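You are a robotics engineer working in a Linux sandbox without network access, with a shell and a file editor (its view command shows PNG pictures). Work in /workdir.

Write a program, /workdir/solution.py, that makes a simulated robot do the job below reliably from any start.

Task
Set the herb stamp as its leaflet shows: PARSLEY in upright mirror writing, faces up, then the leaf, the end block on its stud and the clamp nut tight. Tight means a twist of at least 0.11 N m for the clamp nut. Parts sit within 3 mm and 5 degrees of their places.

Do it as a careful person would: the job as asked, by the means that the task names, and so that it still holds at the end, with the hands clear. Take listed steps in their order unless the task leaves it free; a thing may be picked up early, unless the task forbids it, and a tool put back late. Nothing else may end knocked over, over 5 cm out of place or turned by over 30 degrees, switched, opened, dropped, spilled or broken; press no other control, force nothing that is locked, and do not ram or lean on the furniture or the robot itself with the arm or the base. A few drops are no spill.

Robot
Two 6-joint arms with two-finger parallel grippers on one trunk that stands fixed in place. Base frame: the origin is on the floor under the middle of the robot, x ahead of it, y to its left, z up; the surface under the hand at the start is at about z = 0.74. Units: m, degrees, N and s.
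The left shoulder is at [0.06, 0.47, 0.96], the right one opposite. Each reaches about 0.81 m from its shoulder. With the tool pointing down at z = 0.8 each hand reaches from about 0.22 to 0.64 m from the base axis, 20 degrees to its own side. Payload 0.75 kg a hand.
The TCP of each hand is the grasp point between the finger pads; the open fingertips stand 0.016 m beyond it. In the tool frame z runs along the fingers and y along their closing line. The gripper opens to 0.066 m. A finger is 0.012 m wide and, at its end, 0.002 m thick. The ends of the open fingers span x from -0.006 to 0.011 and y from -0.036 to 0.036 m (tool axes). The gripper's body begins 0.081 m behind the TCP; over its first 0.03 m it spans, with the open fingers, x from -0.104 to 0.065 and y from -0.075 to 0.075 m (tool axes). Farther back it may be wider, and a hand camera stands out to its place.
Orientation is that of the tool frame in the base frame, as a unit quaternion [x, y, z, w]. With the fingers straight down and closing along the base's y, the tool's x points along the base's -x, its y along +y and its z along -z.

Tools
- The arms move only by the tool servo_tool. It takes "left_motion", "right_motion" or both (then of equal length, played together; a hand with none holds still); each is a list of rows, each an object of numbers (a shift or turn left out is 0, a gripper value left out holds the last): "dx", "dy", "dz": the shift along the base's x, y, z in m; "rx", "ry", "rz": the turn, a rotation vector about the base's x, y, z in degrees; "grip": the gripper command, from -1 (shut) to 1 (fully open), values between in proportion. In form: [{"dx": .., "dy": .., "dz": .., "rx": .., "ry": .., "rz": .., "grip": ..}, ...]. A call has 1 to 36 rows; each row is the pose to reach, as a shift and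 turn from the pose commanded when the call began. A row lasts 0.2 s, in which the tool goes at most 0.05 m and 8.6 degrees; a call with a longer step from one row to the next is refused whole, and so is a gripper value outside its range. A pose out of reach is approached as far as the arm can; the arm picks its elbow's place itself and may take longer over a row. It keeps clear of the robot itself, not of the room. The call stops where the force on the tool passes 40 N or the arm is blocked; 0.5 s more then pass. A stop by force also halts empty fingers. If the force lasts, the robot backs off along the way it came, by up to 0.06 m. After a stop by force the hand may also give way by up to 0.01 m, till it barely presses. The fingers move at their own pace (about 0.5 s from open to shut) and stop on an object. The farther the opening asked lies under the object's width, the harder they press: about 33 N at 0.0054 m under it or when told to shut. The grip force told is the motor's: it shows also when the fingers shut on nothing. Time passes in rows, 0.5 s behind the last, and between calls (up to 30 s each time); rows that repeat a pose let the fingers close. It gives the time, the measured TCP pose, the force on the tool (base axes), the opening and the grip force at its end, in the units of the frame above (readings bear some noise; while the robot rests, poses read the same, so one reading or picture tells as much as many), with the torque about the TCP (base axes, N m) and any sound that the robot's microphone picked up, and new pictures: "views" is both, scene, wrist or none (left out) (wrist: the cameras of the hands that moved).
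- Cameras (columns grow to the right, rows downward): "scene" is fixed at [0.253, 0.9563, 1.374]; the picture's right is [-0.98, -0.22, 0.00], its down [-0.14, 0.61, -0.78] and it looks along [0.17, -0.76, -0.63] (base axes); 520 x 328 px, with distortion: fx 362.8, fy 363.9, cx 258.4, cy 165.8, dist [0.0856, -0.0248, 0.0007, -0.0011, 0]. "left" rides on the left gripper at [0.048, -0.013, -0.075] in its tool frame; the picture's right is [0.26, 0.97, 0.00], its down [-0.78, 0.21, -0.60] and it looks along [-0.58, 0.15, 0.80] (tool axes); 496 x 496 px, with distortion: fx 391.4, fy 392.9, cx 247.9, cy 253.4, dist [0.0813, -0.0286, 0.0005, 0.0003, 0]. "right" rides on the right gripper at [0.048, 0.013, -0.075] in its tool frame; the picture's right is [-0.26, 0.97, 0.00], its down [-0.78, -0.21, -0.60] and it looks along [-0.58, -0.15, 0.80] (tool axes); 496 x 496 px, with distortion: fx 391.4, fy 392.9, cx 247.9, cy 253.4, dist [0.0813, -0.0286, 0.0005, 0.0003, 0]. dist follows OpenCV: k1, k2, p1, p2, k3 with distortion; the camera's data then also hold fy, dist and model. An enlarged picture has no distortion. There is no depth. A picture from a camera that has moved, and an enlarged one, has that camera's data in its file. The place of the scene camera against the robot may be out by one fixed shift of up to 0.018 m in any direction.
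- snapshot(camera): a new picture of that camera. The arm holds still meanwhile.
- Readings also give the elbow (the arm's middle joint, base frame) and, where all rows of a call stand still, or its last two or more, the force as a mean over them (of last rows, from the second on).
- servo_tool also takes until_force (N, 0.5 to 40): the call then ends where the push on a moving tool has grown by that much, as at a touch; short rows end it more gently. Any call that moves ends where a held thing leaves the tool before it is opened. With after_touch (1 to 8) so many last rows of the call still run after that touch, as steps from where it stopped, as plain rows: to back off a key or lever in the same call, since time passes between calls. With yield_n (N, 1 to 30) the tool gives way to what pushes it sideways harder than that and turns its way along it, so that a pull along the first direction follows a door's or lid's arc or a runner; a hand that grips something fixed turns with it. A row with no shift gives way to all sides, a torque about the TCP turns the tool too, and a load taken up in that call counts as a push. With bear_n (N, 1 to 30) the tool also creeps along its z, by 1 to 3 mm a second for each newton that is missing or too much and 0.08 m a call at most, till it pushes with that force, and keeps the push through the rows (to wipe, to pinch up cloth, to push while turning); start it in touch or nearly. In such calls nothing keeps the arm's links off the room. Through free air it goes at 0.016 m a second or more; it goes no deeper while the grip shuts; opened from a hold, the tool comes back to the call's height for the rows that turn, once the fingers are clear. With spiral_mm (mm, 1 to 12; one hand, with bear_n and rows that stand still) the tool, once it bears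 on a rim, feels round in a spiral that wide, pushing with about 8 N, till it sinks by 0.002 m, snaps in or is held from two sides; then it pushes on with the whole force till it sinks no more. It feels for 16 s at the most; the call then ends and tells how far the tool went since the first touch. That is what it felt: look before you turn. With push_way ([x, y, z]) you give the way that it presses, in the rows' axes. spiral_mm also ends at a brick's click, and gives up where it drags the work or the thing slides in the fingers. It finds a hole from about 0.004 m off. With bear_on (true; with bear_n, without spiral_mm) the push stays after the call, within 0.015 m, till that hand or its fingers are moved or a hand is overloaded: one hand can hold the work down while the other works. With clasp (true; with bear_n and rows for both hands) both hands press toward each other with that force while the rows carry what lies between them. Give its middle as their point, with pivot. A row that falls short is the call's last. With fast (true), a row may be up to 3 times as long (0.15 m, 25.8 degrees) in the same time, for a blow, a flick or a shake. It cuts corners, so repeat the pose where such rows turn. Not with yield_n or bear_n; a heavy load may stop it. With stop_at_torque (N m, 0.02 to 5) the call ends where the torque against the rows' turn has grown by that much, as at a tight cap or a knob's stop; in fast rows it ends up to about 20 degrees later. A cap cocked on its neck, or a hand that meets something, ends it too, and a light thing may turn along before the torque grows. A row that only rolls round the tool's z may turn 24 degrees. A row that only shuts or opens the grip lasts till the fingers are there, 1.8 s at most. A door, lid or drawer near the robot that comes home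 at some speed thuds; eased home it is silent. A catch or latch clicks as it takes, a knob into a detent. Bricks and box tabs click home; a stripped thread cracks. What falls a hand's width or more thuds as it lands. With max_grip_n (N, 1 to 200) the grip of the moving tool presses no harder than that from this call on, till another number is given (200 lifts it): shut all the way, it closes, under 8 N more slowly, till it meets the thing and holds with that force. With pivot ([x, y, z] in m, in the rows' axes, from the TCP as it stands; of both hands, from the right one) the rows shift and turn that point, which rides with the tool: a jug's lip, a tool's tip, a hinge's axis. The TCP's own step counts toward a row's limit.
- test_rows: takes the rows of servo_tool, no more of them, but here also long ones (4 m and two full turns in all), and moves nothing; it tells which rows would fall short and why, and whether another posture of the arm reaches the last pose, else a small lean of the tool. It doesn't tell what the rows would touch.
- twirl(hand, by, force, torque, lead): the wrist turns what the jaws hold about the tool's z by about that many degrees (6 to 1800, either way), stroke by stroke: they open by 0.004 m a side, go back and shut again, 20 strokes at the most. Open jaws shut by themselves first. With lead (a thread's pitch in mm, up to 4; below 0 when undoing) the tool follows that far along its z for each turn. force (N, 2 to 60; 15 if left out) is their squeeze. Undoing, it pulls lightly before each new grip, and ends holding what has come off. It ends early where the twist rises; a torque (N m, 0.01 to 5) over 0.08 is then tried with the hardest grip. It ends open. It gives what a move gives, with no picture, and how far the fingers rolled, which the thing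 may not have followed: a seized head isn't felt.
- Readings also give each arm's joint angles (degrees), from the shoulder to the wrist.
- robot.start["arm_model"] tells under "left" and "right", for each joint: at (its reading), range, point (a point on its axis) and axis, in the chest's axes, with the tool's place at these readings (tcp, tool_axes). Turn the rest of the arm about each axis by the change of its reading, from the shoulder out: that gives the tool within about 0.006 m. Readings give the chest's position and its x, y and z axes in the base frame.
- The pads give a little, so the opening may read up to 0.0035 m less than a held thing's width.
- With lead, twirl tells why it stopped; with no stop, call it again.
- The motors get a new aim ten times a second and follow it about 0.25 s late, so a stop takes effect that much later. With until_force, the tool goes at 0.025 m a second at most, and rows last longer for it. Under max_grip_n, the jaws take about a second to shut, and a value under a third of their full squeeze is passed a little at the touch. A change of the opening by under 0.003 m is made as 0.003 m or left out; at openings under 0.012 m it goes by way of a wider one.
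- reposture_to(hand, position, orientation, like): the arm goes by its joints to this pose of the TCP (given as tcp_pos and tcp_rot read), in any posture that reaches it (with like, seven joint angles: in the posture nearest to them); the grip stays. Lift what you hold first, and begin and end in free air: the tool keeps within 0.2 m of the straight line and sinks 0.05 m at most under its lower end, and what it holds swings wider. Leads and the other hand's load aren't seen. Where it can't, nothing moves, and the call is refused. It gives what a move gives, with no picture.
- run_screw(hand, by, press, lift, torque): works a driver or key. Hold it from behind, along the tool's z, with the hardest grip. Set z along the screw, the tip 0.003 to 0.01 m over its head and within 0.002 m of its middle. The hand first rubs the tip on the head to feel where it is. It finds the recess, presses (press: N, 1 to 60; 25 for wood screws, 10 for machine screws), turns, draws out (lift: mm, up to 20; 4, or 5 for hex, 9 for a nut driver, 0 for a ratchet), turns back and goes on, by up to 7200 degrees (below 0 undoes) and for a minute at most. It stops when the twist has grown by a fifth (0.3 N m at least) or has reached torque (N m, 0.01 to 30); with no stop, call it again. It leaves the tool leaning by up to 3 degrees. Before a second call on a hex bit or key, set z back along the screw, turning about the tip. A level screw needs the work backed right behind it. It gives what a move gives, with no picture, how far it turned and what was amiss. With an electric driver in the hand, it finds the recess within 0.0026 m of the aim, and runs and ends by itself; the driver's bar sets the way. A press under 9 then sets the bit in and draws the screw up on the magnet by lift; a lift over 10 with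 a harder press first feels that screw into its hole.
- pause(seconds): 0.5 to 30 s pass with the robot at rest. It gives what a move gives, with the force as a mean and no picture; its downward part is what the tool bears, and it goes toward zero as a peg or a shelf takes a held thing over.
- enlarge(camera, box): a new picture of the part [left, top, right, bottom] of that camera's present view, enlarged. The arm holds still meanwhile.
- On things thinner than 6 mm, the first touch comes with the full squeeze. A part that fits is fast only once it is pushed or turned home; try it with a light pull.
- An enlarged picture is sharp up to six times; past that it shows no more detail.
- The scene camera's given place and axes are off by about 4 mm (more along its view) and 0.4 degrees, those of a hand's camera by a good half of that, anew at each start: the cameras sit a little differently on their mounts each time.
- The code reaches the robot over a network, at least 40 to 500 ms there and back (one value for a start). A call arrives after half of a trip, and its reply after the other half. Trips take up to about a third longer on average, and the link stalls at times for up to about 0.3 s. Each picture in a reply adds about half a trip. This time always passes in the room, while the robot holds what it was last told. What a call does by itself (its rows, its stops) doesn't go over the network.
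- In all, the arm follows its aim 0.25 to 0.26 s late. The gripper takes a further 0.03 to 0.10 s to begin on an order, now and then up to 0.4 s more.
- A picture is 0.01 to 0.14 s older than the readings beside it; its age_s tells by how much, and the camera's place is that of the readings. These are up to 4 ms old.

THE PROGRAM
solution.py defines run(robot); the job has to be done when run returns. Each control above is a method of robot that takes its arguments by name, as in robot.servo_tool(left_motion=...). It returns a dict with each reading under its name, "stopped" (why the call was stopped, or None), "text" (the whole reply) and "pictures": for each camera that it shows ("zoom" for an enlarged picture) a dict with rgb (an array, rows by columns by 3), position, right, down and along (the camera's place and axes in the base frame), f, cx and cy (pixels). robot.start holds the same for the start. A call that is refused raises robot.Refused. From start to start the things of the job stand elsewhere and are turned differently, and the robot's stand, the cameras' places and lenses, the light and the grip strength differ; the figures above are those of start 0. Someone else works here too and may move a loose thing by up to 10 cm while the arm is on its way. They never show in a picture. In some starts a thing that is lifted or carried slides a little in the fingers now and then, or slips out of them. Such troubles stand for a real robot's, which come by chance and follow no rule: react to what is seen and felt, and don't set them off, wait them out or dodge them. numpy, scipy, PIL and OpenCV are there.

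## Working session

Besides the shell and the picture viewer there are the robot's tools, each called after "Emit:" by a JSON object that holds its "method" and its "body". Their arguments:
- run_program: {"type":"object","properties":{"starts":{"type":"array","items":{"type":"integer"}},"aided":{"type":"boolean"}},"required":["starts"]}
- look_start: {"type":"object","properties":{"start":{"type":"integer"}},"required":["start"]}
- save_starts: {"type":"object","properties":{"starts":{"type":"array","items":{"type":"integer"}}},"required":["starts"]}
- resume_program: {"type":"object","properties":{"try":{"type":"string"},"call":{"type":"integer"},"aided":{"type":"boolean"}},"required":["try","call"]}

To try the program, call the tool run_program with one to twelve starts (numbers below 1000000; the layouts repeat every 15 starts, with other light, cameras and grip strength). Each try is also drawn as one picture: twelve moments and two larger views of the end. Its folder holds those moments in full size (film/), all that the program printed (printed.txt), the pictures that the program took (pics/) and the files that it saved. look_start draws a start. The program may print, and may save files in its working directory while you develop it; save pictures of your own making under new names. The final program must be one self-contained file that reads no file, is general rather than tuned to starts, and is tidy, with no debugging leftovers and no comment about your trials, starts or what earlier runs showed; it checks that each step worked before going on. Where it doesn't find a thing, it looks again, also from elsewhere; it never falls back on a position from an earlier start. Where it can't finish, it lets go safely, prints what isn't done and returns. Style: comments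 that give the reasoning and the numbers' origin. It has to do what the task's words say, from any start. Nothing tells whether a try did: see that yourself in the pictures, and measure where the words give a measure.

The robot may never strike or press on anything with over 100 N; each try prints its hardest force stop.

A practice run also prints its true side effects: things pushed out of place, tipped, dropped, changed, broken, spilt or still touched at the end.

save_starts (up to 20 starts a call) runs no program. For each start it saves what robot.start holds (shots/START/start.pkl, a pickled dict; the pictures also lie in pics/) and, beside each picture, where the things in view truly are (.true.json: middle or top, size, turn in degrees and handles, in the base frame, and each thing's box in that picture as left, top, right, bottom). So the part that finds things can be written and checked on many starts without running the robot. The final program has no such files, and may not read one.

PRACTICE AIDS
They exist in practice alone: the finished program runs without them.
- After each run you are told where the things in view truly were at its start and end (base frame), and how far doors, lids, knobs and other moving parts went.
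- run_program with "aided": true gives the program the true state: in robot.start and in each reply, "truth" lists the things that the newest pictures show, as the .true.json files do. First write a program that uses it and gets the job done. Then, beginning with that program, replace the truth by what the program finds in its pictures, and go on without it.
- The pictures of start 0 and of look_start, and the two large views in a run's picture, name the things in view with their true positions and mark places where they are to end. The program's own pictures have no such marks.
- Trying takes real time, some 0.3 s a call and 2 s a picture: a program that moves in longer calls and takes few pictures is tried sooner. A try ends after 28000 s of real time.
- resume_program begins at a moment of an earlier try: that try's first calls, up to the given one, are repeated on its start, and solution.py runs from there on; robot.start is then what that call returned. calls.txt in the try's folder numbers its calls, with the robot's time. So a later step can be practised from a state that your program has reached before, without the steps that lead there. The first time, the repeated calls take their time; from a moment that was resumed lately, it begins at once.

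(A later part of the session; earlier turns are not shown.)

View /workdir/tmp/all_scene.png

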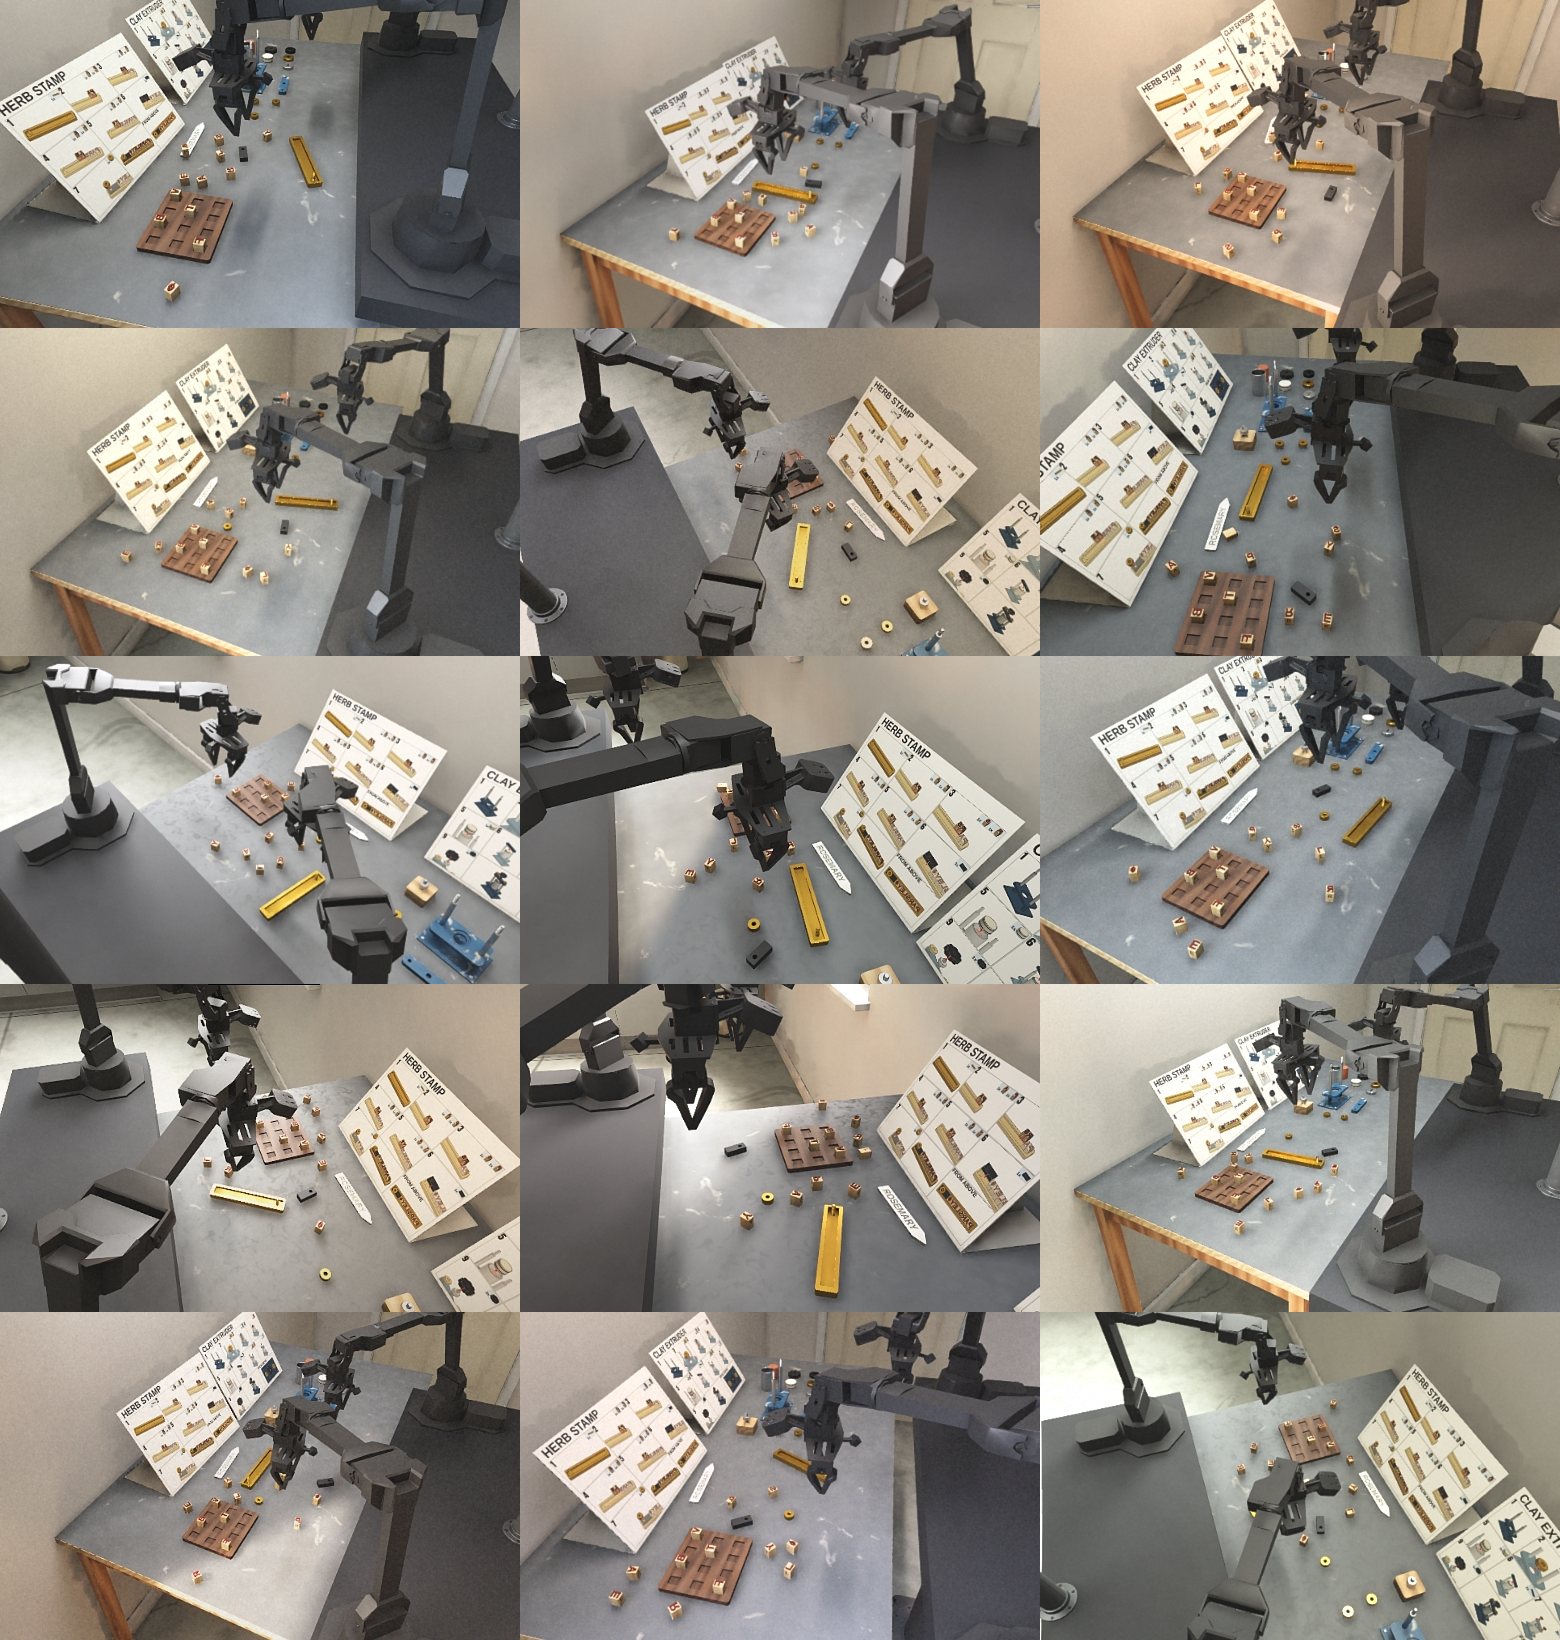

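```bash
cd /workdir; python3 -c "
import json,glob
for s in range(15):
    T={}
    for c in ['scene','left','right']:
        for t in json.load(open(f'shots/{s}/pics/000_{c}.true.json'))['things']:
            T[t['name']]=t
    print('== start',s)
    for n in sorted(T):
        t=T[n]
        print('  %-16s'%n,t.get('centre'),t.get('size'),'yaw',t.get('yaw'),'tilt',t.get('tilt'),t.get('foot_top_z'),{k:v for k,v in t.items() if k not in ('name','centre','size','yaw','tilt','foot_top_z','box')} or '')
"
```

```text
== start 0
  clamp nut        [0.496, -0.024, 0.746] [0.026, 0.026, 0.012] yaw -22.0 tilt 0 [0.74, 0.752] 
  end block        [0.481, 0.178, 0.748] [0.052, 0.022, 0.016] yaw 108.0 tilt 0 [0.74, 0.756] 
  leaf block       [0.503, 0.617, 0.755] [0.017, 0.022, 0.03] yaw -22.0 tilt 0 [0.74, 0.769] 
  letter a block   [0.551, 0.321, 0.755] [0.017, 0.022, 0.03] yaw -51.0 tilt 0 [0.74, 0.769] 
  letter board     [0.539, 0.45, 0.746] [0.176, 0.16, 0.013] yaw -90.0 tilt 0 [0.74, 0.753] 
  letter e block   [0.596, 0.322, 0.755] [0.017, 0.022, 0.03] yaw 114.0 tilt 0 [0.74, 0.769] 
  letter f block   [0.487, 0.513, 0.763] [0.017, 0.022, 0.03] yaw -90.0 tilt 0 [0.748, 0.777] 
  letter l block   [0.538, 0.21, 0.755] [0.017, 0.022, 0.03] yaw -138.0 tilt 0 [0.74, 0.769] 
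  letter p block   [0.635, 0.216, 0.762] [0.017, 0.022, 0.03] yaw -150.0 tilt 0 [0.747, 0.776] 
  letter r block   [0.489, 0.276, 0.755] [0.017, 0.022, 0.03] yaw 113.0 tilt 0 [0.74, 0.769] 
  letter s block   [0.563, 0.14, 0.755] [0.017, 0.022, 0.03] yaw 133.0 tilt 0 [0.74, 0.769] 
  letter t block   [0.539, 0.429, 0.763] [0.017, 0.022, 0.03] yaw -90.0 tilt 0 [0.748, 0.777] 
  letter v block   [0.591, 0.387, 0.763] [0.017, 0.022, 0.03] yaw -90.0 tilt 0 [0.748, 0.777] 
  letter y block   [0.432, 0.089, 0.755] [0.017, 0.022, 0.03] yaw 146.0 tilt 0 [0.74, 0.769] 
  stamp holder     [0.312, 0.169, 0.758] [0.206, 0.038, 0.035] yaw -68.0 tilt 0 [0.74, 0.775] 
  thumb nut        [0.444, -0.12, 0.747] [0.028, 0.028, 0.015] yaw -90.0 tilt 0 [0.74, 0.755] 
== start 1
  clamp nut        [0.466, -0.145, 0.746] [0.026, 0.026, 0.012] yaw 164.0 tilt 0 [0.74, 0.752] 
  end block        [0.429, -0.041, 0.748] [0.052, 0.022, 0.016] yaw -166.0 tilt 0 [0.74, 0.756] 
  leaf block       [0.528, 0.117, 0.755] [0.017, 0.022, 0.03] yaw -3.0 tilt 0 [0.74, 0.769] 
  letter a block   [0.346, 0.181, 0.755] [0.017, 0.022, 0.03] yaw 143.0 tilt 0 [0.74, 0.769] 
  letter b block   [0.591, 0.271, 0.763] [0.017, 0.022, 0.03] yaw -90.0 tilt 0 [0.748, 0.777] 
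  letter board     [0.539, 0.25, 0.746] [0.176, 0.16, 0.013] yaw -90.0 tilt 0 [0.74, 0.753] 
  letter e block   [0.579, 0.122, 0.755] [0.017, 0.022, 0.03] yaw -44.0 tilt 0 [0.74, 0.769] 
  letter f block   [0.487, 0.313, 0.763] [0.017, 0.022, 0.03] yaw -90.0 tilt 0 [0.748, 0.777] 
  letter l block   [0.482, -0.085, 0.755] [0.017, 0.022, 0.03] yaw 95.0 tilt 0 [0.74, 0.769] 
  letter p block   [0.402, 0.108, 0.755] [0.017, 0.022, 0.03] yaw 12.0 tilt 0 [0.74, 0.769] 
  letter r block   [0.416, 0.255, 0.755] [0.017, 0.022, 0.03] yaw 37.0 tilt 0 [0.74, 0.769] 
  letter s block   [0.414, 0.149, 0.755] [0.017, 0.022, 0.03] yaw -45.0 tilt 0 [0.74, 0.769] 
  letter t block   [0.539, 0.229, 0.763] [0.017, 0.022, 0.03] yaw -90.0 tilt 0 [0.748, 0.777] 
  letter v block   [0.591, 0.187, 0.763] [0.017, 0.022, 0.03] yaw -90.0 tilt 0 [0.748, 0.777] 
  letter y block   [0.662, 0.36, 0.755] [0.017, 0.022, 0.03] yaw 97.0 tilt 0 [0.74, 0.769] 
  stamp holder     [0.491, 0.045, 0.758] [0.206, 0.038, 0.035] yaw 6.0 tilt 0 [0.74, 0.775] 
== start 2
  clamp nut        [0.49, -0.297, 0.746] [0.026, 0.026, 0.012] yaw -120.0 tilt 0 [0.74, 0.752] 
  end block        [0.332, 0.039, 0.748] [0.052, 0.022, 0.016] yaw 90.0 tilt 0 [0.74, 0.756] 
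  leaf block       [0.543, -0.06, 0.755] [0.017, 0.022, 0.03] yaw 155.0 tilt 0 [0.74, 0.769] 
  letter a block   [0.602, -0.142, 0.762] [0.017, 0.022, 0.03] yaw -51.0 tilt 0 [0.747, 0.777] 
  letter b block   [0.591, 0.171, 0.763] [0.017, 0.022, 0.03] yaw -90.0 tilt 0 [0.748, 0.777] 
  letter board     [0.539, 0.15, 0.746] [0.176, 0.16, 0.013] yaw -90.0 tilt 0 [0.74, 0.753] 
  letter e block   [0.427, 0.174, 0.755] [0.017, 0.022, 0.03] yaw -78.0 tilt 0 [0.74, 0.769] 
  letter f block   [0.487, 0.213, 0.763] [0.017, 0.022, 0.03] yaw -90.0 tilt 0 [0.748, 0.777] 
  letter l block   [0.69, 0.17, 0.755] [0.017, 0.022, 0.03] yaw 34.0 tilt 0 [0.74, 0.769] 
  letter p block   [0.403, 0.253, 0.755] [0.017, 0.022, 0.03] yaw -110.0 tilt 0 [0.74, 0.769] 
  letter r block   [0.646, 0.08, 0.755] [0.017, 0.022, 0.03] yaw 172.0 tilt 0 [0.74, 0.769] 
  letter s block   [0.493, 0.341, 0.755] [0.017, 0.022, 0.03] yaw -112.0 tilt 0 [0.74, 0.769] 
  letter t block   [0.539, 0.129, 0.763] [0.017, 0.022, 0.03] yaw -90.0 tilt 0 [0.748, 0.777] 
  letter v block   [0.591, 0.087, 0.763] [0.017, 0.022, 0.03] yaw -90.0 tilt 0 [0.748, 0.777] 
  letter y block   [0.441, -0.168, 0.755] [0.017, 0.022, 0.03] yaw 87.0 tilt 0 [0.74, 0.769] 
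  stamp holder     [0.396, -0.064, 0.758] [0.206, 0.038, 0.035] yaw -164.0 tilt 0 [0.74, 0.775] 
== start 3
  clamp nut        [0.564, 0.174, 0.746] [0.026, 0.026, 0.012] yaw -60.0 tilt 0 [0.74, 0.752] 
  end block        [0.399, 0.106, 0.748] [0.052, 0.022, 0.016] yaw -77.0 tilt 0 [0.74, 0.756] 
  leaf block       [0.429, 0.321, 0.755] [0.017, 0.022, 0.03] yaw -29.0 tilt 0 [0.74, 0.769] 
  letter a block   [0.657, 0.107, 0.755] [0.017, 0.022, 0.03] yaw 134.0 tilt 0 [0.74, 0.769] 
  letter b block   [0.641, 0.321, 0.763] [0.017, 0.022, 0.03] yaw -90.0 tilt 0 [0.748, 0.777] 
  letter board     [0.589, 0.3, 0.746] [0.176, 0.16, 0.013] yaw -90.0 tilt 0 [0.74, 0.753] 
  letter e block   [0.77, 0.401, 0.755] [0.017, 0.022, 0.03] yaw 93.0 tilt 0 [0.74, 0.769] 
  letter f block   [0.537, 0.363, 0.763] [0.017, 0.022, 0.03] yaw -90.0 tilt 0 [0.748, 0.777] 
  letter l block   [0.378, 0.324, 0.755] [0.017, 0.022, 0.03] yaw -140.0 tilt 0 [0.74, 0.769] 
  letter p block   [0.564, 0.057, 0.755] [0.017, 0.022, 0.03] yaw 13.0 tilt 0 [0.74, 0.769] 
  letter r block   [0.706, 0.337, 0.755] [0.017, 0.022, 0.03] yaw -153.0 tilt 0 [0.74, 0.769] 
  letter s block   [0.582, 0.122, 0.755] [0.017, 0.022, 0.03] yaw 75.0 tilt 0 [0.74, 0.769] 
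  letter t block   [0.589, 0.279, 0.763] [0.017, 0.022, 0.03] yaw -90.0 tilt 0 [0.748, 0.777] 
  letter v block   [0.641, 0.237, 0.763] [0.017, 0.022, 0.03] yaw -90.0 tilt 0 [0.748, 0.777] 
  letter y block   [0.354, 0.199, 0.755] [0.017, 0.022, 0.03] yaw 16.0 tilt 0 [0.74, 0.769] 
  stamp holder     [0.373, -0.034, 0.758] [0.206, 0.038, 0.035] yaw 15.0 tilt 0 [0.74, 0.775] 
== start 4
  clamp nut        [0.461, -0.301, 0.746] [0.026, 0.026, 0.012] yaw -90.0 tilt 0 [0.74, 0.752] 
  end block        [0.551, -0.184, 0.748] [0.052, 0.022, 0.016] yaw 88.0 tilt 0 [0.74, 0.756] 
  leaf block       [0.585, -0.03, 0.755] [0.017, 0.022, 0.03] yaw -172.0 tilt 0 [0.74, 0.769] 
  letter a block   [0.403, 0.25, 0.755] [0.017, 0.022, 0.03] yaw 26.0 tilt 0 [0.74, 0.769] 
  letter b block   [0.591, 0.171, 0.763] [0.017, 0.022, 0.03] yaw -90.0 tilt 0 [0.748, 0.777] 
  letter board     [0.539, 0.15, 0.746] [0.176, 0.16, 0.013] yaw -90.0 tilt 0 [0.74, 0.753] 
  letter e block   [0.48, 0.019, 0.755] [0.017, 0.022, 0.03] yaw -106.0 tilt 0 [0.74, 0.769] 
  letter f block   [0.487, 0.213, 0.763] [0.017, 0.022, 0.03] yaw -90.0 tilt 0 [0.748, 0.777] 
  letter l block   [0.595, -0.114, 0.755] [0.017, 0.022, 0.03] yaw 108.0 tilt 0 [0.74, 0.769] 
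  letter p block   [0.382, 0.14, 0.755] [0.017, 0.022, 0.03] yaw 60.0 tilt 0 [0.74, 0.769] 
  letter r block   [0.741, 0.21, 0.755] [0.017, 0.022, 0.03] yaw 173.0 tilt 0 [0.74, 0.769] 
  letter s block   [0.54, -0.02, 0.755] [0.017, 0.022, 0.03] yaw 97.0 tilt 0 [0.74, 0.769] 
  letter t block   [0.539, 0.129, 0.763] [0.017, 0.022, 0.03] yaw -90.0 tilt 0 [0.748, 0.777] 
  letter v block   [0.591, 0.087, 0.763] [0.017, 0.022, 0.03] yaw -90.0 tilt 0 [0.748, 0.777] 
  letter y block   [0.443, 0.31, 0.755] [0.017, 0.022, 0.03] yaw -89.0 tilt 0 [0.74, 0.769] 
  stamp holder     [0.421, -0.127, 0.758] [0.206, 0.038, 0.035] yaw 54.0 tilt 0 [0.74, 0.775] 
== start 5
  clamp nut        [0.487, -0.136, 0.746] [0.026, 0.026, 0.012] yaw -166.0 tilt 0 [0.74, 0.752] 
  end block        [0.395, 0.293, 0.748] [0.052, 0.022, 0.016] yaw -35.0 tilt 0 [0.74, 0.756] 
  leaf block       [0.447, 0.036, 0.755] [0.017, 0.022, 0.03] yaw 129.0 tilt 0 [0.74, 0.769] 
  letter a block   [0.681, 0.263, 0.755] [0.017, 0.022, 0.03] yaw -127.0 tilt 0 [0.74, 0.769] 
  letter board     [0.539, 0.35, 0.746] [0.176, 0.16, 0.013] yaw -90.0 tilt 0 [0.74, 0.753] 
  letter e block   [0.343, 0.355, 0.755] [0.017, 0.022, 0.03] yaw -5.0 tilt 0 [0.74, 0.769] 
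  letter f block   [0.487, 0.413, 0.763] [0.017, 0.022, 0.03] yaw -90.0 tilt 0 [0.748, 0.777] 
  letter l block   [0.581, 0.153, 0.748] [0.017, 0.022, 0.03] yaw 35.0 tilt 90 [0.74, 0.757] 
  letter p block   [0.518, 0.226, 0.755] [0.017, 0.022, 0.03] yaw -151.0 tilt 0 [0.74, 0.769] 
  letter r block   [0.417, 0.351, 0.755] [0.017, 0.022, 0.03] yaw 3.0 tilt 0 [0.74, 0.769] 
  letter s block   [0.333, 0.13, 0.755] [0.017, 0.022, 0.03] yaw -160.0 tilt 0 [0.74, 0.769] 
  letter t block   [0.539, 0.329, 0.763] [0.017, 0.022, 0.03] yaw -90.0 tilt 0 [0.748, 0.777] 
  letter v block   [0.591, 0.287, 0.763] [0.017, 0.022, 0.03] yaw -90.0 tilt 0 [0.748, 0.777] 
  letter y block   [0.347, 0.178, 0.755] [0.017, 0.022, 0.03] yaw 163.0 tilt 0 [0.74, 0.769] 
  stamp holder     [0.545, -0.002, 0.758] [0.206, 0.038, 0.035] yaw -95.0 tilt 0 [0.74, 0.775] 
  thumb nut        [0.444, -0.22, 0.747] [0.028, 0.028, 0.015] yaw -90.0 tilt 0 [0.74, 0.755] 
== start 6
  clamp nut        [0.559, 0.047, 0.746] [0.026, 0.026, 0.012] yaw -42.0 tilt 0 [0.74, 0.752] 
  end block        [0.536, -0.023, 0.748] [0.052, 0.022, 0.016] yaw 13.0 tilt 0 [0.74, 0.756] 
  leaf block       [0.486, 0.461, 0.755] [0.017, 0.022, 0.03] yaw 50.0 tilt 0 [0.74, 0.769] 
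  letter a block   [0.348, 0.146, 0.755] [0.017, 0.022, 0.03] yaw 154.0 tilt 0 [0.74, 0.769] 
  letter board     [0.539, 0.3, 0.746] [0.176, 0.16, 0.013] yaw -90.0 tilt 0 [0.74, 0.753] 
  letter e block   [0.651, 0.271, 0.755] [0.017, 0.022, 0.03] yaw -145.0 tilt 0 [0.74, 0.769] 
  letter f block   [0.487, 0.363, 0.763] [0.017, 0.022, 0.03] yaw -90.0 tilt 0 [0.748, 0.777] 
  letter l block   [0.342, 0.079, 0.755] [0.017, 0.022, 0.03] yaw -132.0 tilt 0 [0.74, 0.769] 
  letter p block   [0.442, 0.151, 0.755] [0.017, 0.022, 0.03] yaw 99.0 tilt 0 [0.74, 0.769] 
  letter r block   [0.402, 0.059, 0.755] [0.017, 0.022, 0.03] yaw -55.0 tilt 0 [0.74, 0.769] 
  letter s block   [0.495, 0.067, 0.755] [0.017, 0.022, 0.03] yaw 135.0 tilt 0 [0.74, 0.769] 
  letter t block   [0.539, 0.279, 0.763] [0.017, 0.022, 0.03] yaw -90.0 tilt 0 [0.748, 0.777] 
  letter v block   [0.591, 0.237, 0.763] [0.017, 0.022, 0.03] yaw -90.0 tilt 0 [0.748, 0.777] 
  letter y block   [0.299, 0.232, 0.755] [0.017, 0.022, 0.03] yaw 22.0 tilt 0 [0.74, 0.769] 
  stamp holder     [0.358, -0.041, 0.758] [0.206, 0.038, 0.035] yaw 176.0 tilt 0 [0.74, 0.775] 
  thumb nut        [0.444, -0.27, 0.747] [0.028, 0.028, 0.015] yaw -90.0 tilt 0 [0.74, 0.755] 
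== start 7
  clamp nut        [0.436, -0.308, 0.746] [0.026, 0.026, 0.012] yaw 119.0 tilt 0 [0.74, 0.752] 
  end block        [0.429, -0.374, 0.748] [0.052, 0.022, 0.016] yaw 29.0 tilt 0 [0.74, 0.756] 
  leaf block       [0.651, 0.208, 0.755] [0.017, 0.022, 0.03] yaw 134.0 tilt 0 [0.74, 0.769] 
  letter a block   [0.523, -0.143, 0.755] [0.017, 0.022, 0.03] yaw -93.0 tilt 0 [0.74, 0.769] 
  letter e block   [0.331, -0.143, 0.755] [0.017, 0.022, 0.03] yaw 56.0 tilt 0 [0.74, 0.769] 
  letter f block   [0.487, 0.113, 0.763] [0.017, 0.022, 0.03] yaw -90.0 tilt 0 [0.748, 0.777] 
  letter l block   [0.449, -0.077, 0.755] [0.017, 0.022, 0.03] yaw -6.0 tilt 0 [0.74, 0.769] 
  letter p block   [0.579, -0.133, 0.755] [0.017, 0.022, 0.03] yaw 1.0 tilt 0 [0.74, 0.769] 
  letter r block   [0.473, -0.216, 0.755] [0.017, 0.022, 0.03] yaw -145.0 tilt 0 [0.74, 0.769] 
  letter s block   [0.471, 0.164, 0.751] [0.017, 0.022, 0.03] yaw 70.0 tilt 90 [0.74, 0.762] 
  letter y block   [0.38, -0.125, 0.755] [0.017, 0.022, 0.03] yaw -43.0 tilt 0 [0.74, 0.769] 
  press screw      [0.619, -0.51, 0.776] [0.025, 0.025, 0.065] yaw -90.0 tilt 0 [0.744, 0.809] 
  screw holder     [0.619, -0.51, 0.757] [0.06, 0.06, 0.034] yaw -90.0 tilt 0 [0.74, 0.774] 
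  stamp holder     [0.564, -0.29, 0.758] [0.206, 0.038, 0.035] yaw 82.0 tilt 0 [0.74, 0.775] 
  thumb nut        [0.514, -0.51, 0.747] [0.028, 0.028, 0.015] yaw -90.0 tilt 0 [0.74, 0.755] 
== start 8
  clamp nut        [0.437, 0.023, 0.746] [0.026, 0.026, 0.012] yaw -15.0 tilt 0 [0.74, 0.752] 
  end block        [0.495, -0.078, 0.748] [0.052, 0.022, 0.016] yaw -115.0 tilt 0 [0.74, 0.756] 
  leaf block       [0.712, 0.416, 0.755] [0.017, 0.022, 0.03] yaw 39.0 tilt 0 [0.74, 0.769] 
  letter a block   [0.532, 0.475, 0.755] [0.017, 0.022, 0.03] yaw -34.0 tilt 0 [0.74, 0.769] 
  letter board     [0.539, 0.35, 0.746] [0.176, 0.16, 0.013] yaw -90.0 tilt 0 [0.74, 0.753] 
  letter e block   [0.471, 0.503, 0.755] [0.017, 0.022, 0.03] yaw 5.0 tilt 0 [0.74, 0.769] 
  letter f block   [0.487, 0.413, 0.763] [0.017, 0.022, 0.03] yaw -90.0 tilt 0 [0.748, 0.777] 
  letter l block   [0.38, 0.167, 0.755] [0.017, 0.022, 0.03] yaw 44.0 tilt 0 [0.74, 0.769] 
  letter p block   [0.56, 0.181, 0.755] [0.017, 0.022, 0.03] yaw -139.0 tilt 0 [0.74, 0.769] 
  letter r block   [0.309, 0.264, 0.755] [0.017, 0.022, 0.03] yaw -154.0 tilt 0 [0.74, 0.769] 
  letter s block   [0.47, 0.116, 0.755] [0.017, 0.022, 0.03] yaw -27.0 tilt 0 [0.74, 0.769] 
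  letter t block   [0.539, 0.329, 0.763] [0.017, 0.022, 0.03] yaw -90.0 tilt 0 [0.748, 0.777] 
  letter v block   [0.591, 0.287, 0.763] [0.017, 0.022, 0.03] yaw -90.0 tilt 0 [0.748, 0.777] 
  letter y block   [0.506, 0.198, 0.755] [0.017, 0.022, 0.03] yaw 45.0 tilt 0 [0.74, 0.769] 
  stamp holder     [0.327, -0.011, 0.758] [0.206, 0.038, 0.035] yaw 83.0 tilt 0 [0.74, 0.775] 
  thumb nut        [0.444, -0.22, 0.747] [0.028, 0.028, 0.015] yaw -90.0 tilt 0 [0.74, 0.755] 
== start 9
  clamp nut        [0.499, -0.289, 0.746] [0.026, 0.026, 0.012] yaw 117.0 tilt 0 [0.74, 0.752] 
  end block        [0.538, -0.073, 0.748] [0.052, 0.022, 0.016] yaw -168.0 tilt 0 [0.74, 0.756] 
  leaf block       [0.532, -0.178, 0.755] [0.017, 0.022, 0.03] yaw 130.0 tilt 0 [0.74, 0.769] 
  letter a block   [0.656, 0.106, 0.755] [0.017, 0.022, 0.03] yaw 19.0 tilt 0 [0.74, 0.769] 
  letter b block   [0.591, 0.171, 0.763] [0.017, 0.022, 0.03] yaw -90.0 tilt 0 [0.748, 0.777] 
  letter board     [0.539, 0.15, 0.746] [0.176, 0.16, 0.013] yaw -90.0 tilt 0 [0.74, 0.753] 
  letter e block   [0.616, 0.005, 0.755] [0.017, 0.022, 0.03] yaw -88.0 tilt 0 [0.74, 0.769] 
  letter f block   [0.487, 0.213, 0.763] [0.017, 0.022, 0.03] yaw -90.0 tilt 0 [0.748, 0.777] 
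  letter l block   [0.297, 0.11, 0.755] [0.017, 0.022, 0.03] yaw -109.0 tilt 0 [0.74, 0.769] 
  letter p block   [0.686, 0.226, 0.755] [0.017, 0.022, 0.03] yaw -81.0 tilt 0 [0.74, 0.769] 
  letter r block   [0.349, 0.059, 0.755] [0.017, 0.022, 0.03] yaw -47.0 tilt 0 [0.74, 0.769] 
  letter s block   [0.541, 0.328, 0.755] [0.017, 0.022, 0.03] yaw 13.0 tilt 0 [0.74, 0.769] 
  letter t block   [0.539, 0.129, 0.763] [0.017, 0.022, 0.03] yaw -90.0 tilt 0 [0.748, 0.777] 
  letter v block   [0.591, 0.087, 0.763] [0.017, 0.022, 0.03] yaw -90.0 tilt 0 [0.748, 0.777] 
  letter y block   [0.682, 0.294, 0.755] [0.017, 0.022, 0.03] yaw -134.0 tilt 0 [0.74, 0.769] 
  stamp holder     [0.379, -0.039, 0.758] [0.206, 0.038, 0.035] yaw 149.0 tilt 0 [0.74, 0.775] 
== start 10
  clamp nut        [0.396, 0.079, 0.746] [0.026, 0.026, 0.012] yaw -176.0 tilt 0 [0.74, 0.752] 
  end block        [0.348, 0.27, 0.748] [0.052, 0.022, 0.016] yaw -163.0 tilt 0 [0.74, 0.756] 
  leaf block       [0.62, 0.437, 0.755] [0.017, 0.022, 0.03] yaw 81.0 tilt 0 [0.74, 0.769] 
  letter a block   [0.455, 0.059, 0.755] [0.017, 0.022, 0.03] yaw -130.0 tilt 0 [0.74, 0.769] 
  letter b block   [0.591, 0.271, 0.763] [0.017, 0.022, 0.03] yaw -90.0 tilt 0 [0.748, 0.777] 
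  letter board     [0.539, 0.25, 0.746] [0.176, 0.16, 0.013] yaw -90.0 tilt 0 [0.74, 0.753] 
  letter e block   [0.583, 0.059, 0.755] [0.017, 0.022, 0.03] yaw -146.0 tilt 0 [0.74, 0.769] 
  letter f block   [0.487, 0.313, 0.763] [0.017, 0.022, 0.03] yaw -90.0 tilt 0 [0.748, 0.777] 
  letter l block   [0.656, 0.188, 0.751] [0.017, 0.022, 0.03] yaw -85.0 tilt 90 [0.74, 0.762] 
  letter p block   [0.51, 0.098, 0.755] [0.017, 0.022, 0.03] yaw 87.0 tilt 0 [0.74, 0.769] 
  letter r block   [0.657, 0.24, 0.755] [0.017, 0.022, 0.03] yaw -44.0 tilt 0 [0.74, 0.769] 
  letter s block   [0.684, 0.329, 0.755] [0.017, 0.022, 0.03] yaw 134.0 tilt 0 [0.74, 0.769] 
  letter t block   [0.539, 0.229, 0.763] [0.017, 0.022, 0.03] yaw -90.0 tilt 0 [0.748, 0.777] 
  letter v block   [0.591, 0.187, 0.763] [0.017, 0.022, 0.03] yaw -90.0 tilt 0 [0.748, 0.777] 
  letter y block   [0.344, 0.015, 0.755] [0.017, 0.022, 0.03] yaw -140.0 tilt 0 [0.74, 0.769] 
  stamp holder     [0.488, -0.074, 0.758] [0.206, 0.038, 0.035] yaw -111.0 tilt 0 [0.74, 0.775] 
== start 11
  clamp nut        [0.608, -0.041, 0.746] [0.026, 0.026, 0.012] yaw -44.0 tilt 0 [0.74, 0.752] 
  end block        [0.432, -0.015, 0.748] [0.052, 0.022, 0.016] yaw 52.0 tilt 0 [0.74, 0.756] 
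  leaf block       [0.405, 0.243, 0.755] [0.017, 0.022, 0.03] yaw 146.0 tilt 0 [0.74, 0.769] 
  letter a block   [0.768, 0.329, 0.755] [0.017, 0.022, 0.03] yaw -155.0 tilt 0 [0.74, 0.769] 
  letter b block   [0.641, 0.321, 0.763] [0.017, 0.022, 0.03] yaw -90.0 tilt 0 [0.748, 0.777] 
  letter board     [0.589, 0.3, 0.746] [0.176, 0.16, 0.013] yaw -90.0 tilt 0 [0.74, 0.753] 
  letter e block   [0.465, 0.446, 0.755] [0.017, 0.022, 0.03] yaw 178.0 tilt 0 [0.74, 0.769] 
  letter f block   [0.537, 0.363, 0.763] [0.017, 0.022, 0.03] yaw -90.0 tilt 0 [0.748, 0.777] 
  letter l block   [0.452, 0.328, 0.755] [0.017, 0.022, 0.03] yaw 66.0 tilt 0 [0.74, 0.769] 
  letter p block   [0.37, 0.192, 0.755] [0.017, 0.022, 0.03] yaw -2.0 tilt 0 [0.74, 0.769] 
  letter r block   [0.685, 0.176, 0.755] [0.017, 0.022, 0.03] yaw 121.0 tilt 0 [0.74, 0.769] 
  letter s block   [0.367, 0.085, 0.755] [0.017, 0.022, 0.03] yaw -170.0 tilt 0 [0.74, 0.769] 
  letter t block   [0.589, 0.279, 0.763] [0.017, 0.022, 0.03] yaw -90.0 tilt 0 [0.748, 0.777] 
  letter v block   [0.641, 0.237, 0.763] [0.017, 0.022, 0.03] yaw -90.0 tilt 0 [0.748, 0.777] 
  letter y block   [0.638, 0.162, 0.755] [0.017, 0.022, 0.03] yaw 153.0 tilt 0 [0.74, 0.769] 
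  stamp holder     [0.517, 0.083, 0.758] [0.206, 0.038, 0.035] yaw 9.0 tilt 0 [0.74, 0.775] 
== start 12
  clamp nut        [0.485, 0.109, 0.746] [0.026, 0.026, 0.012] yaw -81.0 tilt 0 [0.74, 0.752] 
  end block        [0.325, -0.056, 0.748] [0.052, 0.022, 0.016] yaw 37.0 tilt 0 [0.74, 0.756] 
  leaf block       [0.323, 0.034, 0.755] [0.017, 0.022, 0.03] yaw 169.0 tilt 0 [0.74, 0.769] 
  letter a block   [0.455, -0.022, 0.755] [0.017, 0.022, 0.03] yaw -20.0 tilt 0 [0.74, 0.769] 
  letter b block   [0.591, 0.271, 0.763] [0.017, 0.022, 0.03] yaw -90.0 tilt 0 [0.748, 0.777] 
  letter board     [0.539, 0.25, 0.746] [0.176, 0.16, 0.013] yaw -90.0 tilt 0 [0.74, 0.753] 
  letter e block   [0.662, 0.234, 0.755] [0.017, 0.022, 0.03] yaw 157.0 tilt 0 [0.74, 0.769] 
  letter f block   [0.487, 0.313, 0.763] [0.017, 0.022, 0.03] yaw -90.0 tilt 0 [0.748, 0.777] 
  letter l block   [0.546, 0.135, 0.755] [0.017, 0.022, 0.03] yaw -133.0 tilt 0 [0.74, 0.769] 
  letter p block   [0.341, 0.15, 0.755] [0.017, 0.022, 0.03] yaw -166.0 tilt 0 [0.74, 0.769] 
  letter r block   [0.509, 0.433, 0.755] [0.017, 0.022, 0.03] yaw -37.0 tilt 0 [0.74, 0.769] 
  letter s block   [0.454, 0.025, 0.755] [0.017, 0.022, 0.03] yaw 63.0 tilt 0 [0.74, 0.769] 
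  letter t block   [0.539, 0.229, 0.763] [0.017, 0.022, 0.03] yaw -90.0 tilt 0 [0.748, 0.777] 
  letter v block   [0.591, 0.187, 0.763] [0.017, 0.022, 0.03] yaw -90.0 tilt 0 [0.748, 0.777] 
  letter y block   [0.606, 0.086, 0.755] [0.017, 0.022, 0.03] yaw 65.0 tilt 0 [0.74, 0.769] 
  stamp holder     [0.545, -0.031, 0.758] [0.206, 0.038, 0.035] yaw -92.0 tilt 0 [0.74, 0.775] 
== start 13
  clamp nut        [0.492, 0.109, 0.746] [0.026, 0.026, 0.012] yaw -133.0 tilt 0 [0.74, 0.752] 
  end block        [0.604, 0.162, 0.748] [0.052, 0.022, 0.016] yaw 34.0 tilt 0 [0.74, 0.756] 
  leaf block       [0.461, 0.216, 0.755] [0.017, 0.022, 0.03] yaw 66.0 tilt 0 [0.74, 0.769] 
  letter a block   [0.784, 0.367, 0.755] [0.017, 0.022, 0.03] yaw 99.0 tilt 0 [0.74, 0.769] 
  letter b block   [0.691, 0.321, 0.763] [0.017, 0.022, 0.03] yaw -90.0 tilt 0 [0.748, 0.777] 
  letter board     [0.639, 0.3, 0.746] [0.176, 0.16, 0.013] yaw -90.0 tilt 0 [0.74, 0.753] 
  letter e block   [0.784, 0.43, 0.755] [0.017, 0.022, 0.03] yaw -92.0 tilt 0 [0.74, 0.769] 
  letter f block   [0.587, 0.363, 0.763] [0.017, 0.022, 0.03] yaw -90.0 tilt 0 [0.748, 0.777] 
  letter l block   [0.453, 0.283, 0.755] [0.017, 0.022, 0.03] yaw 162.0 tilt 0 [0.74, 0.769] 
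  letter p block   [0.65, 0.107, 0.755] [0.017, 0.022, 0.03] yaw 170.0 tilt 0 [0.74, 0.769] 
  letter r block   [0.656, 0.429, 0.755] [0.017, 0.022, 0.03] yaw -40.0 tilt 0 [0.74, 0.769] 
  letter s block   [0.553, 0.041, 0.755] [0.017, 0.022, 0.03] yaw -45.0 tilt 0 [0.74, 0.769] 
  letter t block   [0.639, 0.279, 0.763] [0.017, 0.022, 0.03] yaw -90.0 tilt 0 [0.748, 0.777] 
  letter v block   [0.691, 0.237, 0.763] [0.017, 0.022, 0.03] yaw -90.0 tilt 0 [0.748, 0.777] 
  letter y block   [0.508, 0.238, 0.755] [0.017, 0.022, 0.03] yaw -39.0 tilt 0 [0.74, 0.769] 
  stamp holder     [0.496, -0.101, 0.758] [0.206, 0.038, 0.035] yaw -26.0 tilt 0 [0.74, 0.775] 
== start 14
  clamp nut        [0.437, -0.074, 0.746] [0.026, 0.026, 0.012] yaw 36.0 tilt 0 [0.74, 0.752] 
  end block        [0.464, 0.036, 0.748] [0.052, 0.022, 0.016] yaw 73.0 tilt 0 [0.74, 0.756] 
  leaf block       [0.402, 0.001, 0.755] [0.017, 0.022, 0.03] yaw -46.0 tilt 0 [0.74, 0.769] 
  letter a block   [0.669, 0.466, 0.755] [0.017, 0.022, 0.03] yaw 136.0 tilt 0 [0.74, 0.769] 
  letter b block   [0.591, 0.371, 0.763] [0.017, 0.022, 0.03] yaw -90.0 tilt 0 [0.748, 0.777] 
  letter board     [0.539, 0.35, 0.746] [0.176, 0.16, 0.013] yaw -90.0 tilt 0 [0.74, 0.753] 
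  letter e block   [0.388, 0.281, 0.755] [0.017, 0.022, 0.03] yaw -21.0 tilt 0 [0.74, 0.769] 
  letter f block   [0.487, 0.413, 0.763] [0.017, 0.022, 0.03] yaw -90.0 tilt 0 [0.748, 0.777] 
  letter l block   [0.558, 0.042, 0.755] [0.017, 0.022, 0.03] yaw 83.0 tilt 0 [0.74, 0.769] 
  letter p block   [0.632, 0.22, 0.755] [0.017, 0.022, 0.03] yaw 3.0 tilt 0 [0.74, 0.769] 
  letter r block   [0.295, 0.294, 0.755] [0.017, 0.022, 0.03] yaw -87.0 tilt 0 [0.74, 0.769] 
  letter s block   [0.355, 0.364, 0.755] [0.017, 0.022, 0.03] yaw -32.0 tilt 0 [0.74, 0.769] 
  letter t block   [0.539, 0.329, 0.763] [0.017, 0.022, 0.03] yaw -90.0 tilt 0 [0.748, 0.777] 
  letter v block   [0.591, 0.287, 0.763] [0.017, 0.022, 0.03] yaw -90.0 tilt 0 [0.748, 0.777] 
  letter y block   [0.598, 0.116, 0.755] [0.017, 0.022, 0.03] yaw -146.0 tilt 0 [0.74, 0.769] 
  stamp holder     [0.385, 0.156, 0.758] [0.206, 0.038, 0.035] yaw 12.0 tilt 0 [0.74, 0.775] 
```

View /workdir/runs/002_start1/pics/000_left.png

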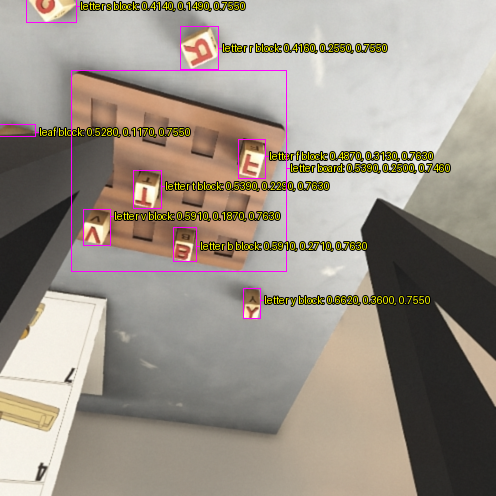

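```bash
cd /workdir; cat > solution.py <<'EOF'
import numpy as np, cv2, pickle, os, sys
from scipy.spatial.transform import Rotation as Rot

def rows(d, rv, grip=None):
    d=np.array(d,float); rv=np.array(rv,float)
    n=int(max(1,np.ceil(np.linalg.norm(d)/0.03),np.ceil(np.linalg.norm(rv)/7)))
    out=[]
    for i in range(1,n+1):
        a=d*i/n; b=rv*i/n
        r=dict(dx=a[0],dy=a[1],dz=a[2],rx=b[0],ry=b[1],rz=b[2])
        if grip is not None: r['grip']=grip
        out.append({k:float(v) for k,v in r.items()})
    return out

def run(robot):
    print(os.getcwd(), os.listdir('.'), sys.version, [a for a in dir(robot) if not a.startswith('_')])
    print(robot.start.get('truth'))
    r=robot.servo_tool(left_motion=rows([0.05,-0.15,0.0],[0,-25,0]),views='both')
    print(r['text']); print(r.keys())
    for box in ([0,200,248,448],[124,200,372,448],[248,200,496,448]):
        z=robot.enlarge(camera='left',box=box)
        print(z['text']); print({k:(v if k!='rgb' else v.shape) for k,v in z['pictures']['zoom'].items()})
    z=robot.enlarge(camera='scene',box=[0,30,190,220])
    print({k:(v if k!='rgb' else v.shape) for k,v in z['pictures']['zoom'].items()})
    z=robot.enlarge(camera='scene',box=[270,120,350,200])
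    print({k:(v if k!='rgb' else v.shape) for k,v in z['pictures']['zoom'].items()})
    z=robot.enlarge(camera='scene',box=[0,0,520,328])
    print({k:(v if k!='rgb' else v.shape) for k,v in z['pictures']['zoom'].items()})
    t=robot.test_rows(left_motion=rows([0.3,0,-0.1],[0,0,0]))
    print(t)
EOF
```

```text
(no output)
```

Emit:
{"method": "run_program", "body": {"starts": [0], "aided": true}}

```text
start 0: the program ran to its end; ended at 4 s after 8 calls; force stops 0; side effects: none; picture: runs/003_start0/film.png
truly, at the start (base frame, m): stamp holder middle [0.312, 0.169, 0.758], turned -68.0 degrees; letter e block middle [0.596, 0.322, 0.755], turned 114.0 degrees; letter s block middle [0.563, 0.14, 0.755], turned 133.0 degrees; letter a block middle [0.551, 0.321, 0.755], turned -51.0 degrees; letter p block middle [0.635, 0.216, 0.762], turned -150.0 degrees; leaf block middle [0.503, 0.617, 0.755], turned -22.0 degrees; letter y block middle [0.432, 0.089, 0.755], turned 146.0 degrees; letter r block middle [0.489, 0.276, 0.755], turned 113.0 degrees; letter l block middle [0.538, 0.21, 0.755], turned -138.0 degrees; end block middle [0.481, 0.178, 0.748], turned 108.0 degrees; clamp nut middle [0.496, -0.024, 0.746], turned -22.0 degrees; letter t block middle [0.539, 0.429, 0.763], turned -90.0 degrees; letter f block middle [0.487, 0.513, 0.763], turned -90.0 degrees; letter board middle [0.539, 0.45, 0.746], turned -90.0 degrees; letter v block middle [0.591, 0.387, 0.763], turned -90.0 degrees; thumb nut middle [0.444, -0.12, 0.747], turned -90.0 degrees
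truly, at the end (base frame, m): stamp holder middle [0.312, 0.169, 0.758], turned -68.0 degrees; letter e block middle [0.596, 0.322, 0.755], turned 114.0 degrees; letter s block middle [0.563, 0.14, 0.755], turned 133.0 degrees; letter a block middle [0.551, 0.321, 0.755], turned -51.0 degrees; letter p block middle [0.635, 0.216, 0.762], turned -150.0 degrees; leaf block middle [0.503, 0.617, 0.755], turned -22.0 degrees; letter y block middle [0.432, 0.089, 0.755], turned 146.0 degrees; letter r block middle [0.489, 0.276, 0.755], turned 113.0 degrees; letter l block middle [0.538, 0.21, 0.755], turned -138.0 degrees; end block middle [0.481, 0.178, 0.748], turned 108.0 degrees; clamp nut middle [0.496, -0.024, 0.746], turned -22.0 degrees; thumb nut middle [0.444, -0.12, 0.747], turned -90.0 degrees; letter v block middle [0.591, 0.387, 0.763], turned -90.0 degrees; herb marker middle [0.641, 0.135, 0.743], turned -88.0 degrees; letter t block middle [0.539, 0.429, 0.763], turned -90.0 degrees; thumb nut middle [0.514, -0.11, 0.747], turned -90.0 degrees
 here)', 'left hand would fall short': 'row 8, 9, 10, 11 (row 8: the arm is stretched; short by 0.028 m and 0.0 degrees; no clear posture reaches the last pose from here)', 'truth': [{'name': 'stamp holder', 'centre': [0.312, 0.169, 0.758], 'size': [0.206, 0.038, 0.035], 'yaw': -68.0, 'tilt': 0, 'foot_top_z': [0.74, 0.775]}, {'name': 'letter e block', 'centre': [0.596, 0.322, 0.755], 'size': [0.017, 0.022, 0.03], 'yaw': 114.0, 'tilt': 0, 'foot_top_z': [0.74, 0.769]}, {'name': 'letter s block', 'centre': [0.563, 0.14, 0.755], 'size': [0.017, 0.022, 0.03], 'yaw': 133.0, 'tilt': 0, 'foot_top_z': [0.74, 0.769]}, {'name': 'letter a block', 'centre': [0.551, 0.321, 0.755], 'size': [0.017, 0.022, 0.03], 'yaw': -51.0, 'tilt':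 0, 'foot_top_z': [0.74, 0.769]}, {'name': 'letter p block', 'centre': [0.635, 0.216, 0.762], 'size': [0.017, 0.022, 0.03], 'yaw': -150.0, 'tilt': 0, 'foot_top_z': [0.747, 0.776]}, {'name': 'leaf block', 'centre': [0.503, 0.617, 0.755], 'size': [0.017, 0.022, 0.03], 'yaw': -22.0, 'tilt': 0, 'foot_top_z': [0.74, 0.769]}, {'name': 'letter y block', 'centre': [0.432, 0.089, 0.755], 'size': [0.017, 0.022, 0.03], 'yaw': 146.0, 'tilt': 0, 'foot_top_z': [0.74, 0.769]}, {'name': 'letter r block', 'centre': [0.489, 0.276, 0.755], 'size': [0.017, 0.022, 0.03], 'yaw': 113.0, 'tilt': 0, 'foot_top_z': [0.74, 0.769]}, {'name': 'letter l block', 'centre': [0.538, 0.21, 0.755], 'size': [0.017, 0.022, 0.03], 'yaw': -138.0, 'tilt': 0, 'foot_top_z': [0.74, 0.769]}, {'name': 'end block', 'centre': [0.481, 0.178, 0.748], 'size': [0.052, 0.022, 0.016], 'yaw': 108.0, 'tilt': 0, 'foot_top_z': [0.74, 0.756]}, {'name': 'clamp nut', 'centre': [0.496, -0.024, 0.746], 'size': [0.026, 0.026, 0.012], 'yaw': -22.0, 'tilt': 0, 'foot_top_z': [0.74, 0.752]}, {'name': 'thumb nut', 'centre': [0.444, -0.12, 0.747], 'size': [0.028, 0.028, 0.015], 'yaw': -90.0, 'tilt': 0, 'foot_top_z': [0.74, 0.755]}, {'name': 'letter v block', 'centre': [0.591, 0.387, 0.763], 'size': [0.017, 0.022, 0.03], 'yaw': -90.0, 'tilt': 0, 'foot_top_z': [0.748, 0.777]}, {'name': 'herb marker', 'centre': [0.641, 0.135, 0.743], 'size': [0.17, 0.026, 0.007], 'yaw': -88.0, 'tilt': 0, 'foot_top_z': [0.74, 0.747]}, {'name': 'letter t block', 'centre': [0.539, 0.429, 0.763], 'size': [0.017, 0.022, 0.03], 'yaw': -90.0, 'tilt': 0, 'foot_top_z': [0.748, 0.777]}, {'name': 'thumb nut', 'centre': [0.514, -0.11, 0.747], 'size': [0.028, 0.028, 0.015], 'yaw': -90.0, 'tilt': 0, 'foot_top_z': [0.74, 0.755]}], 'pictures': {}}
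```

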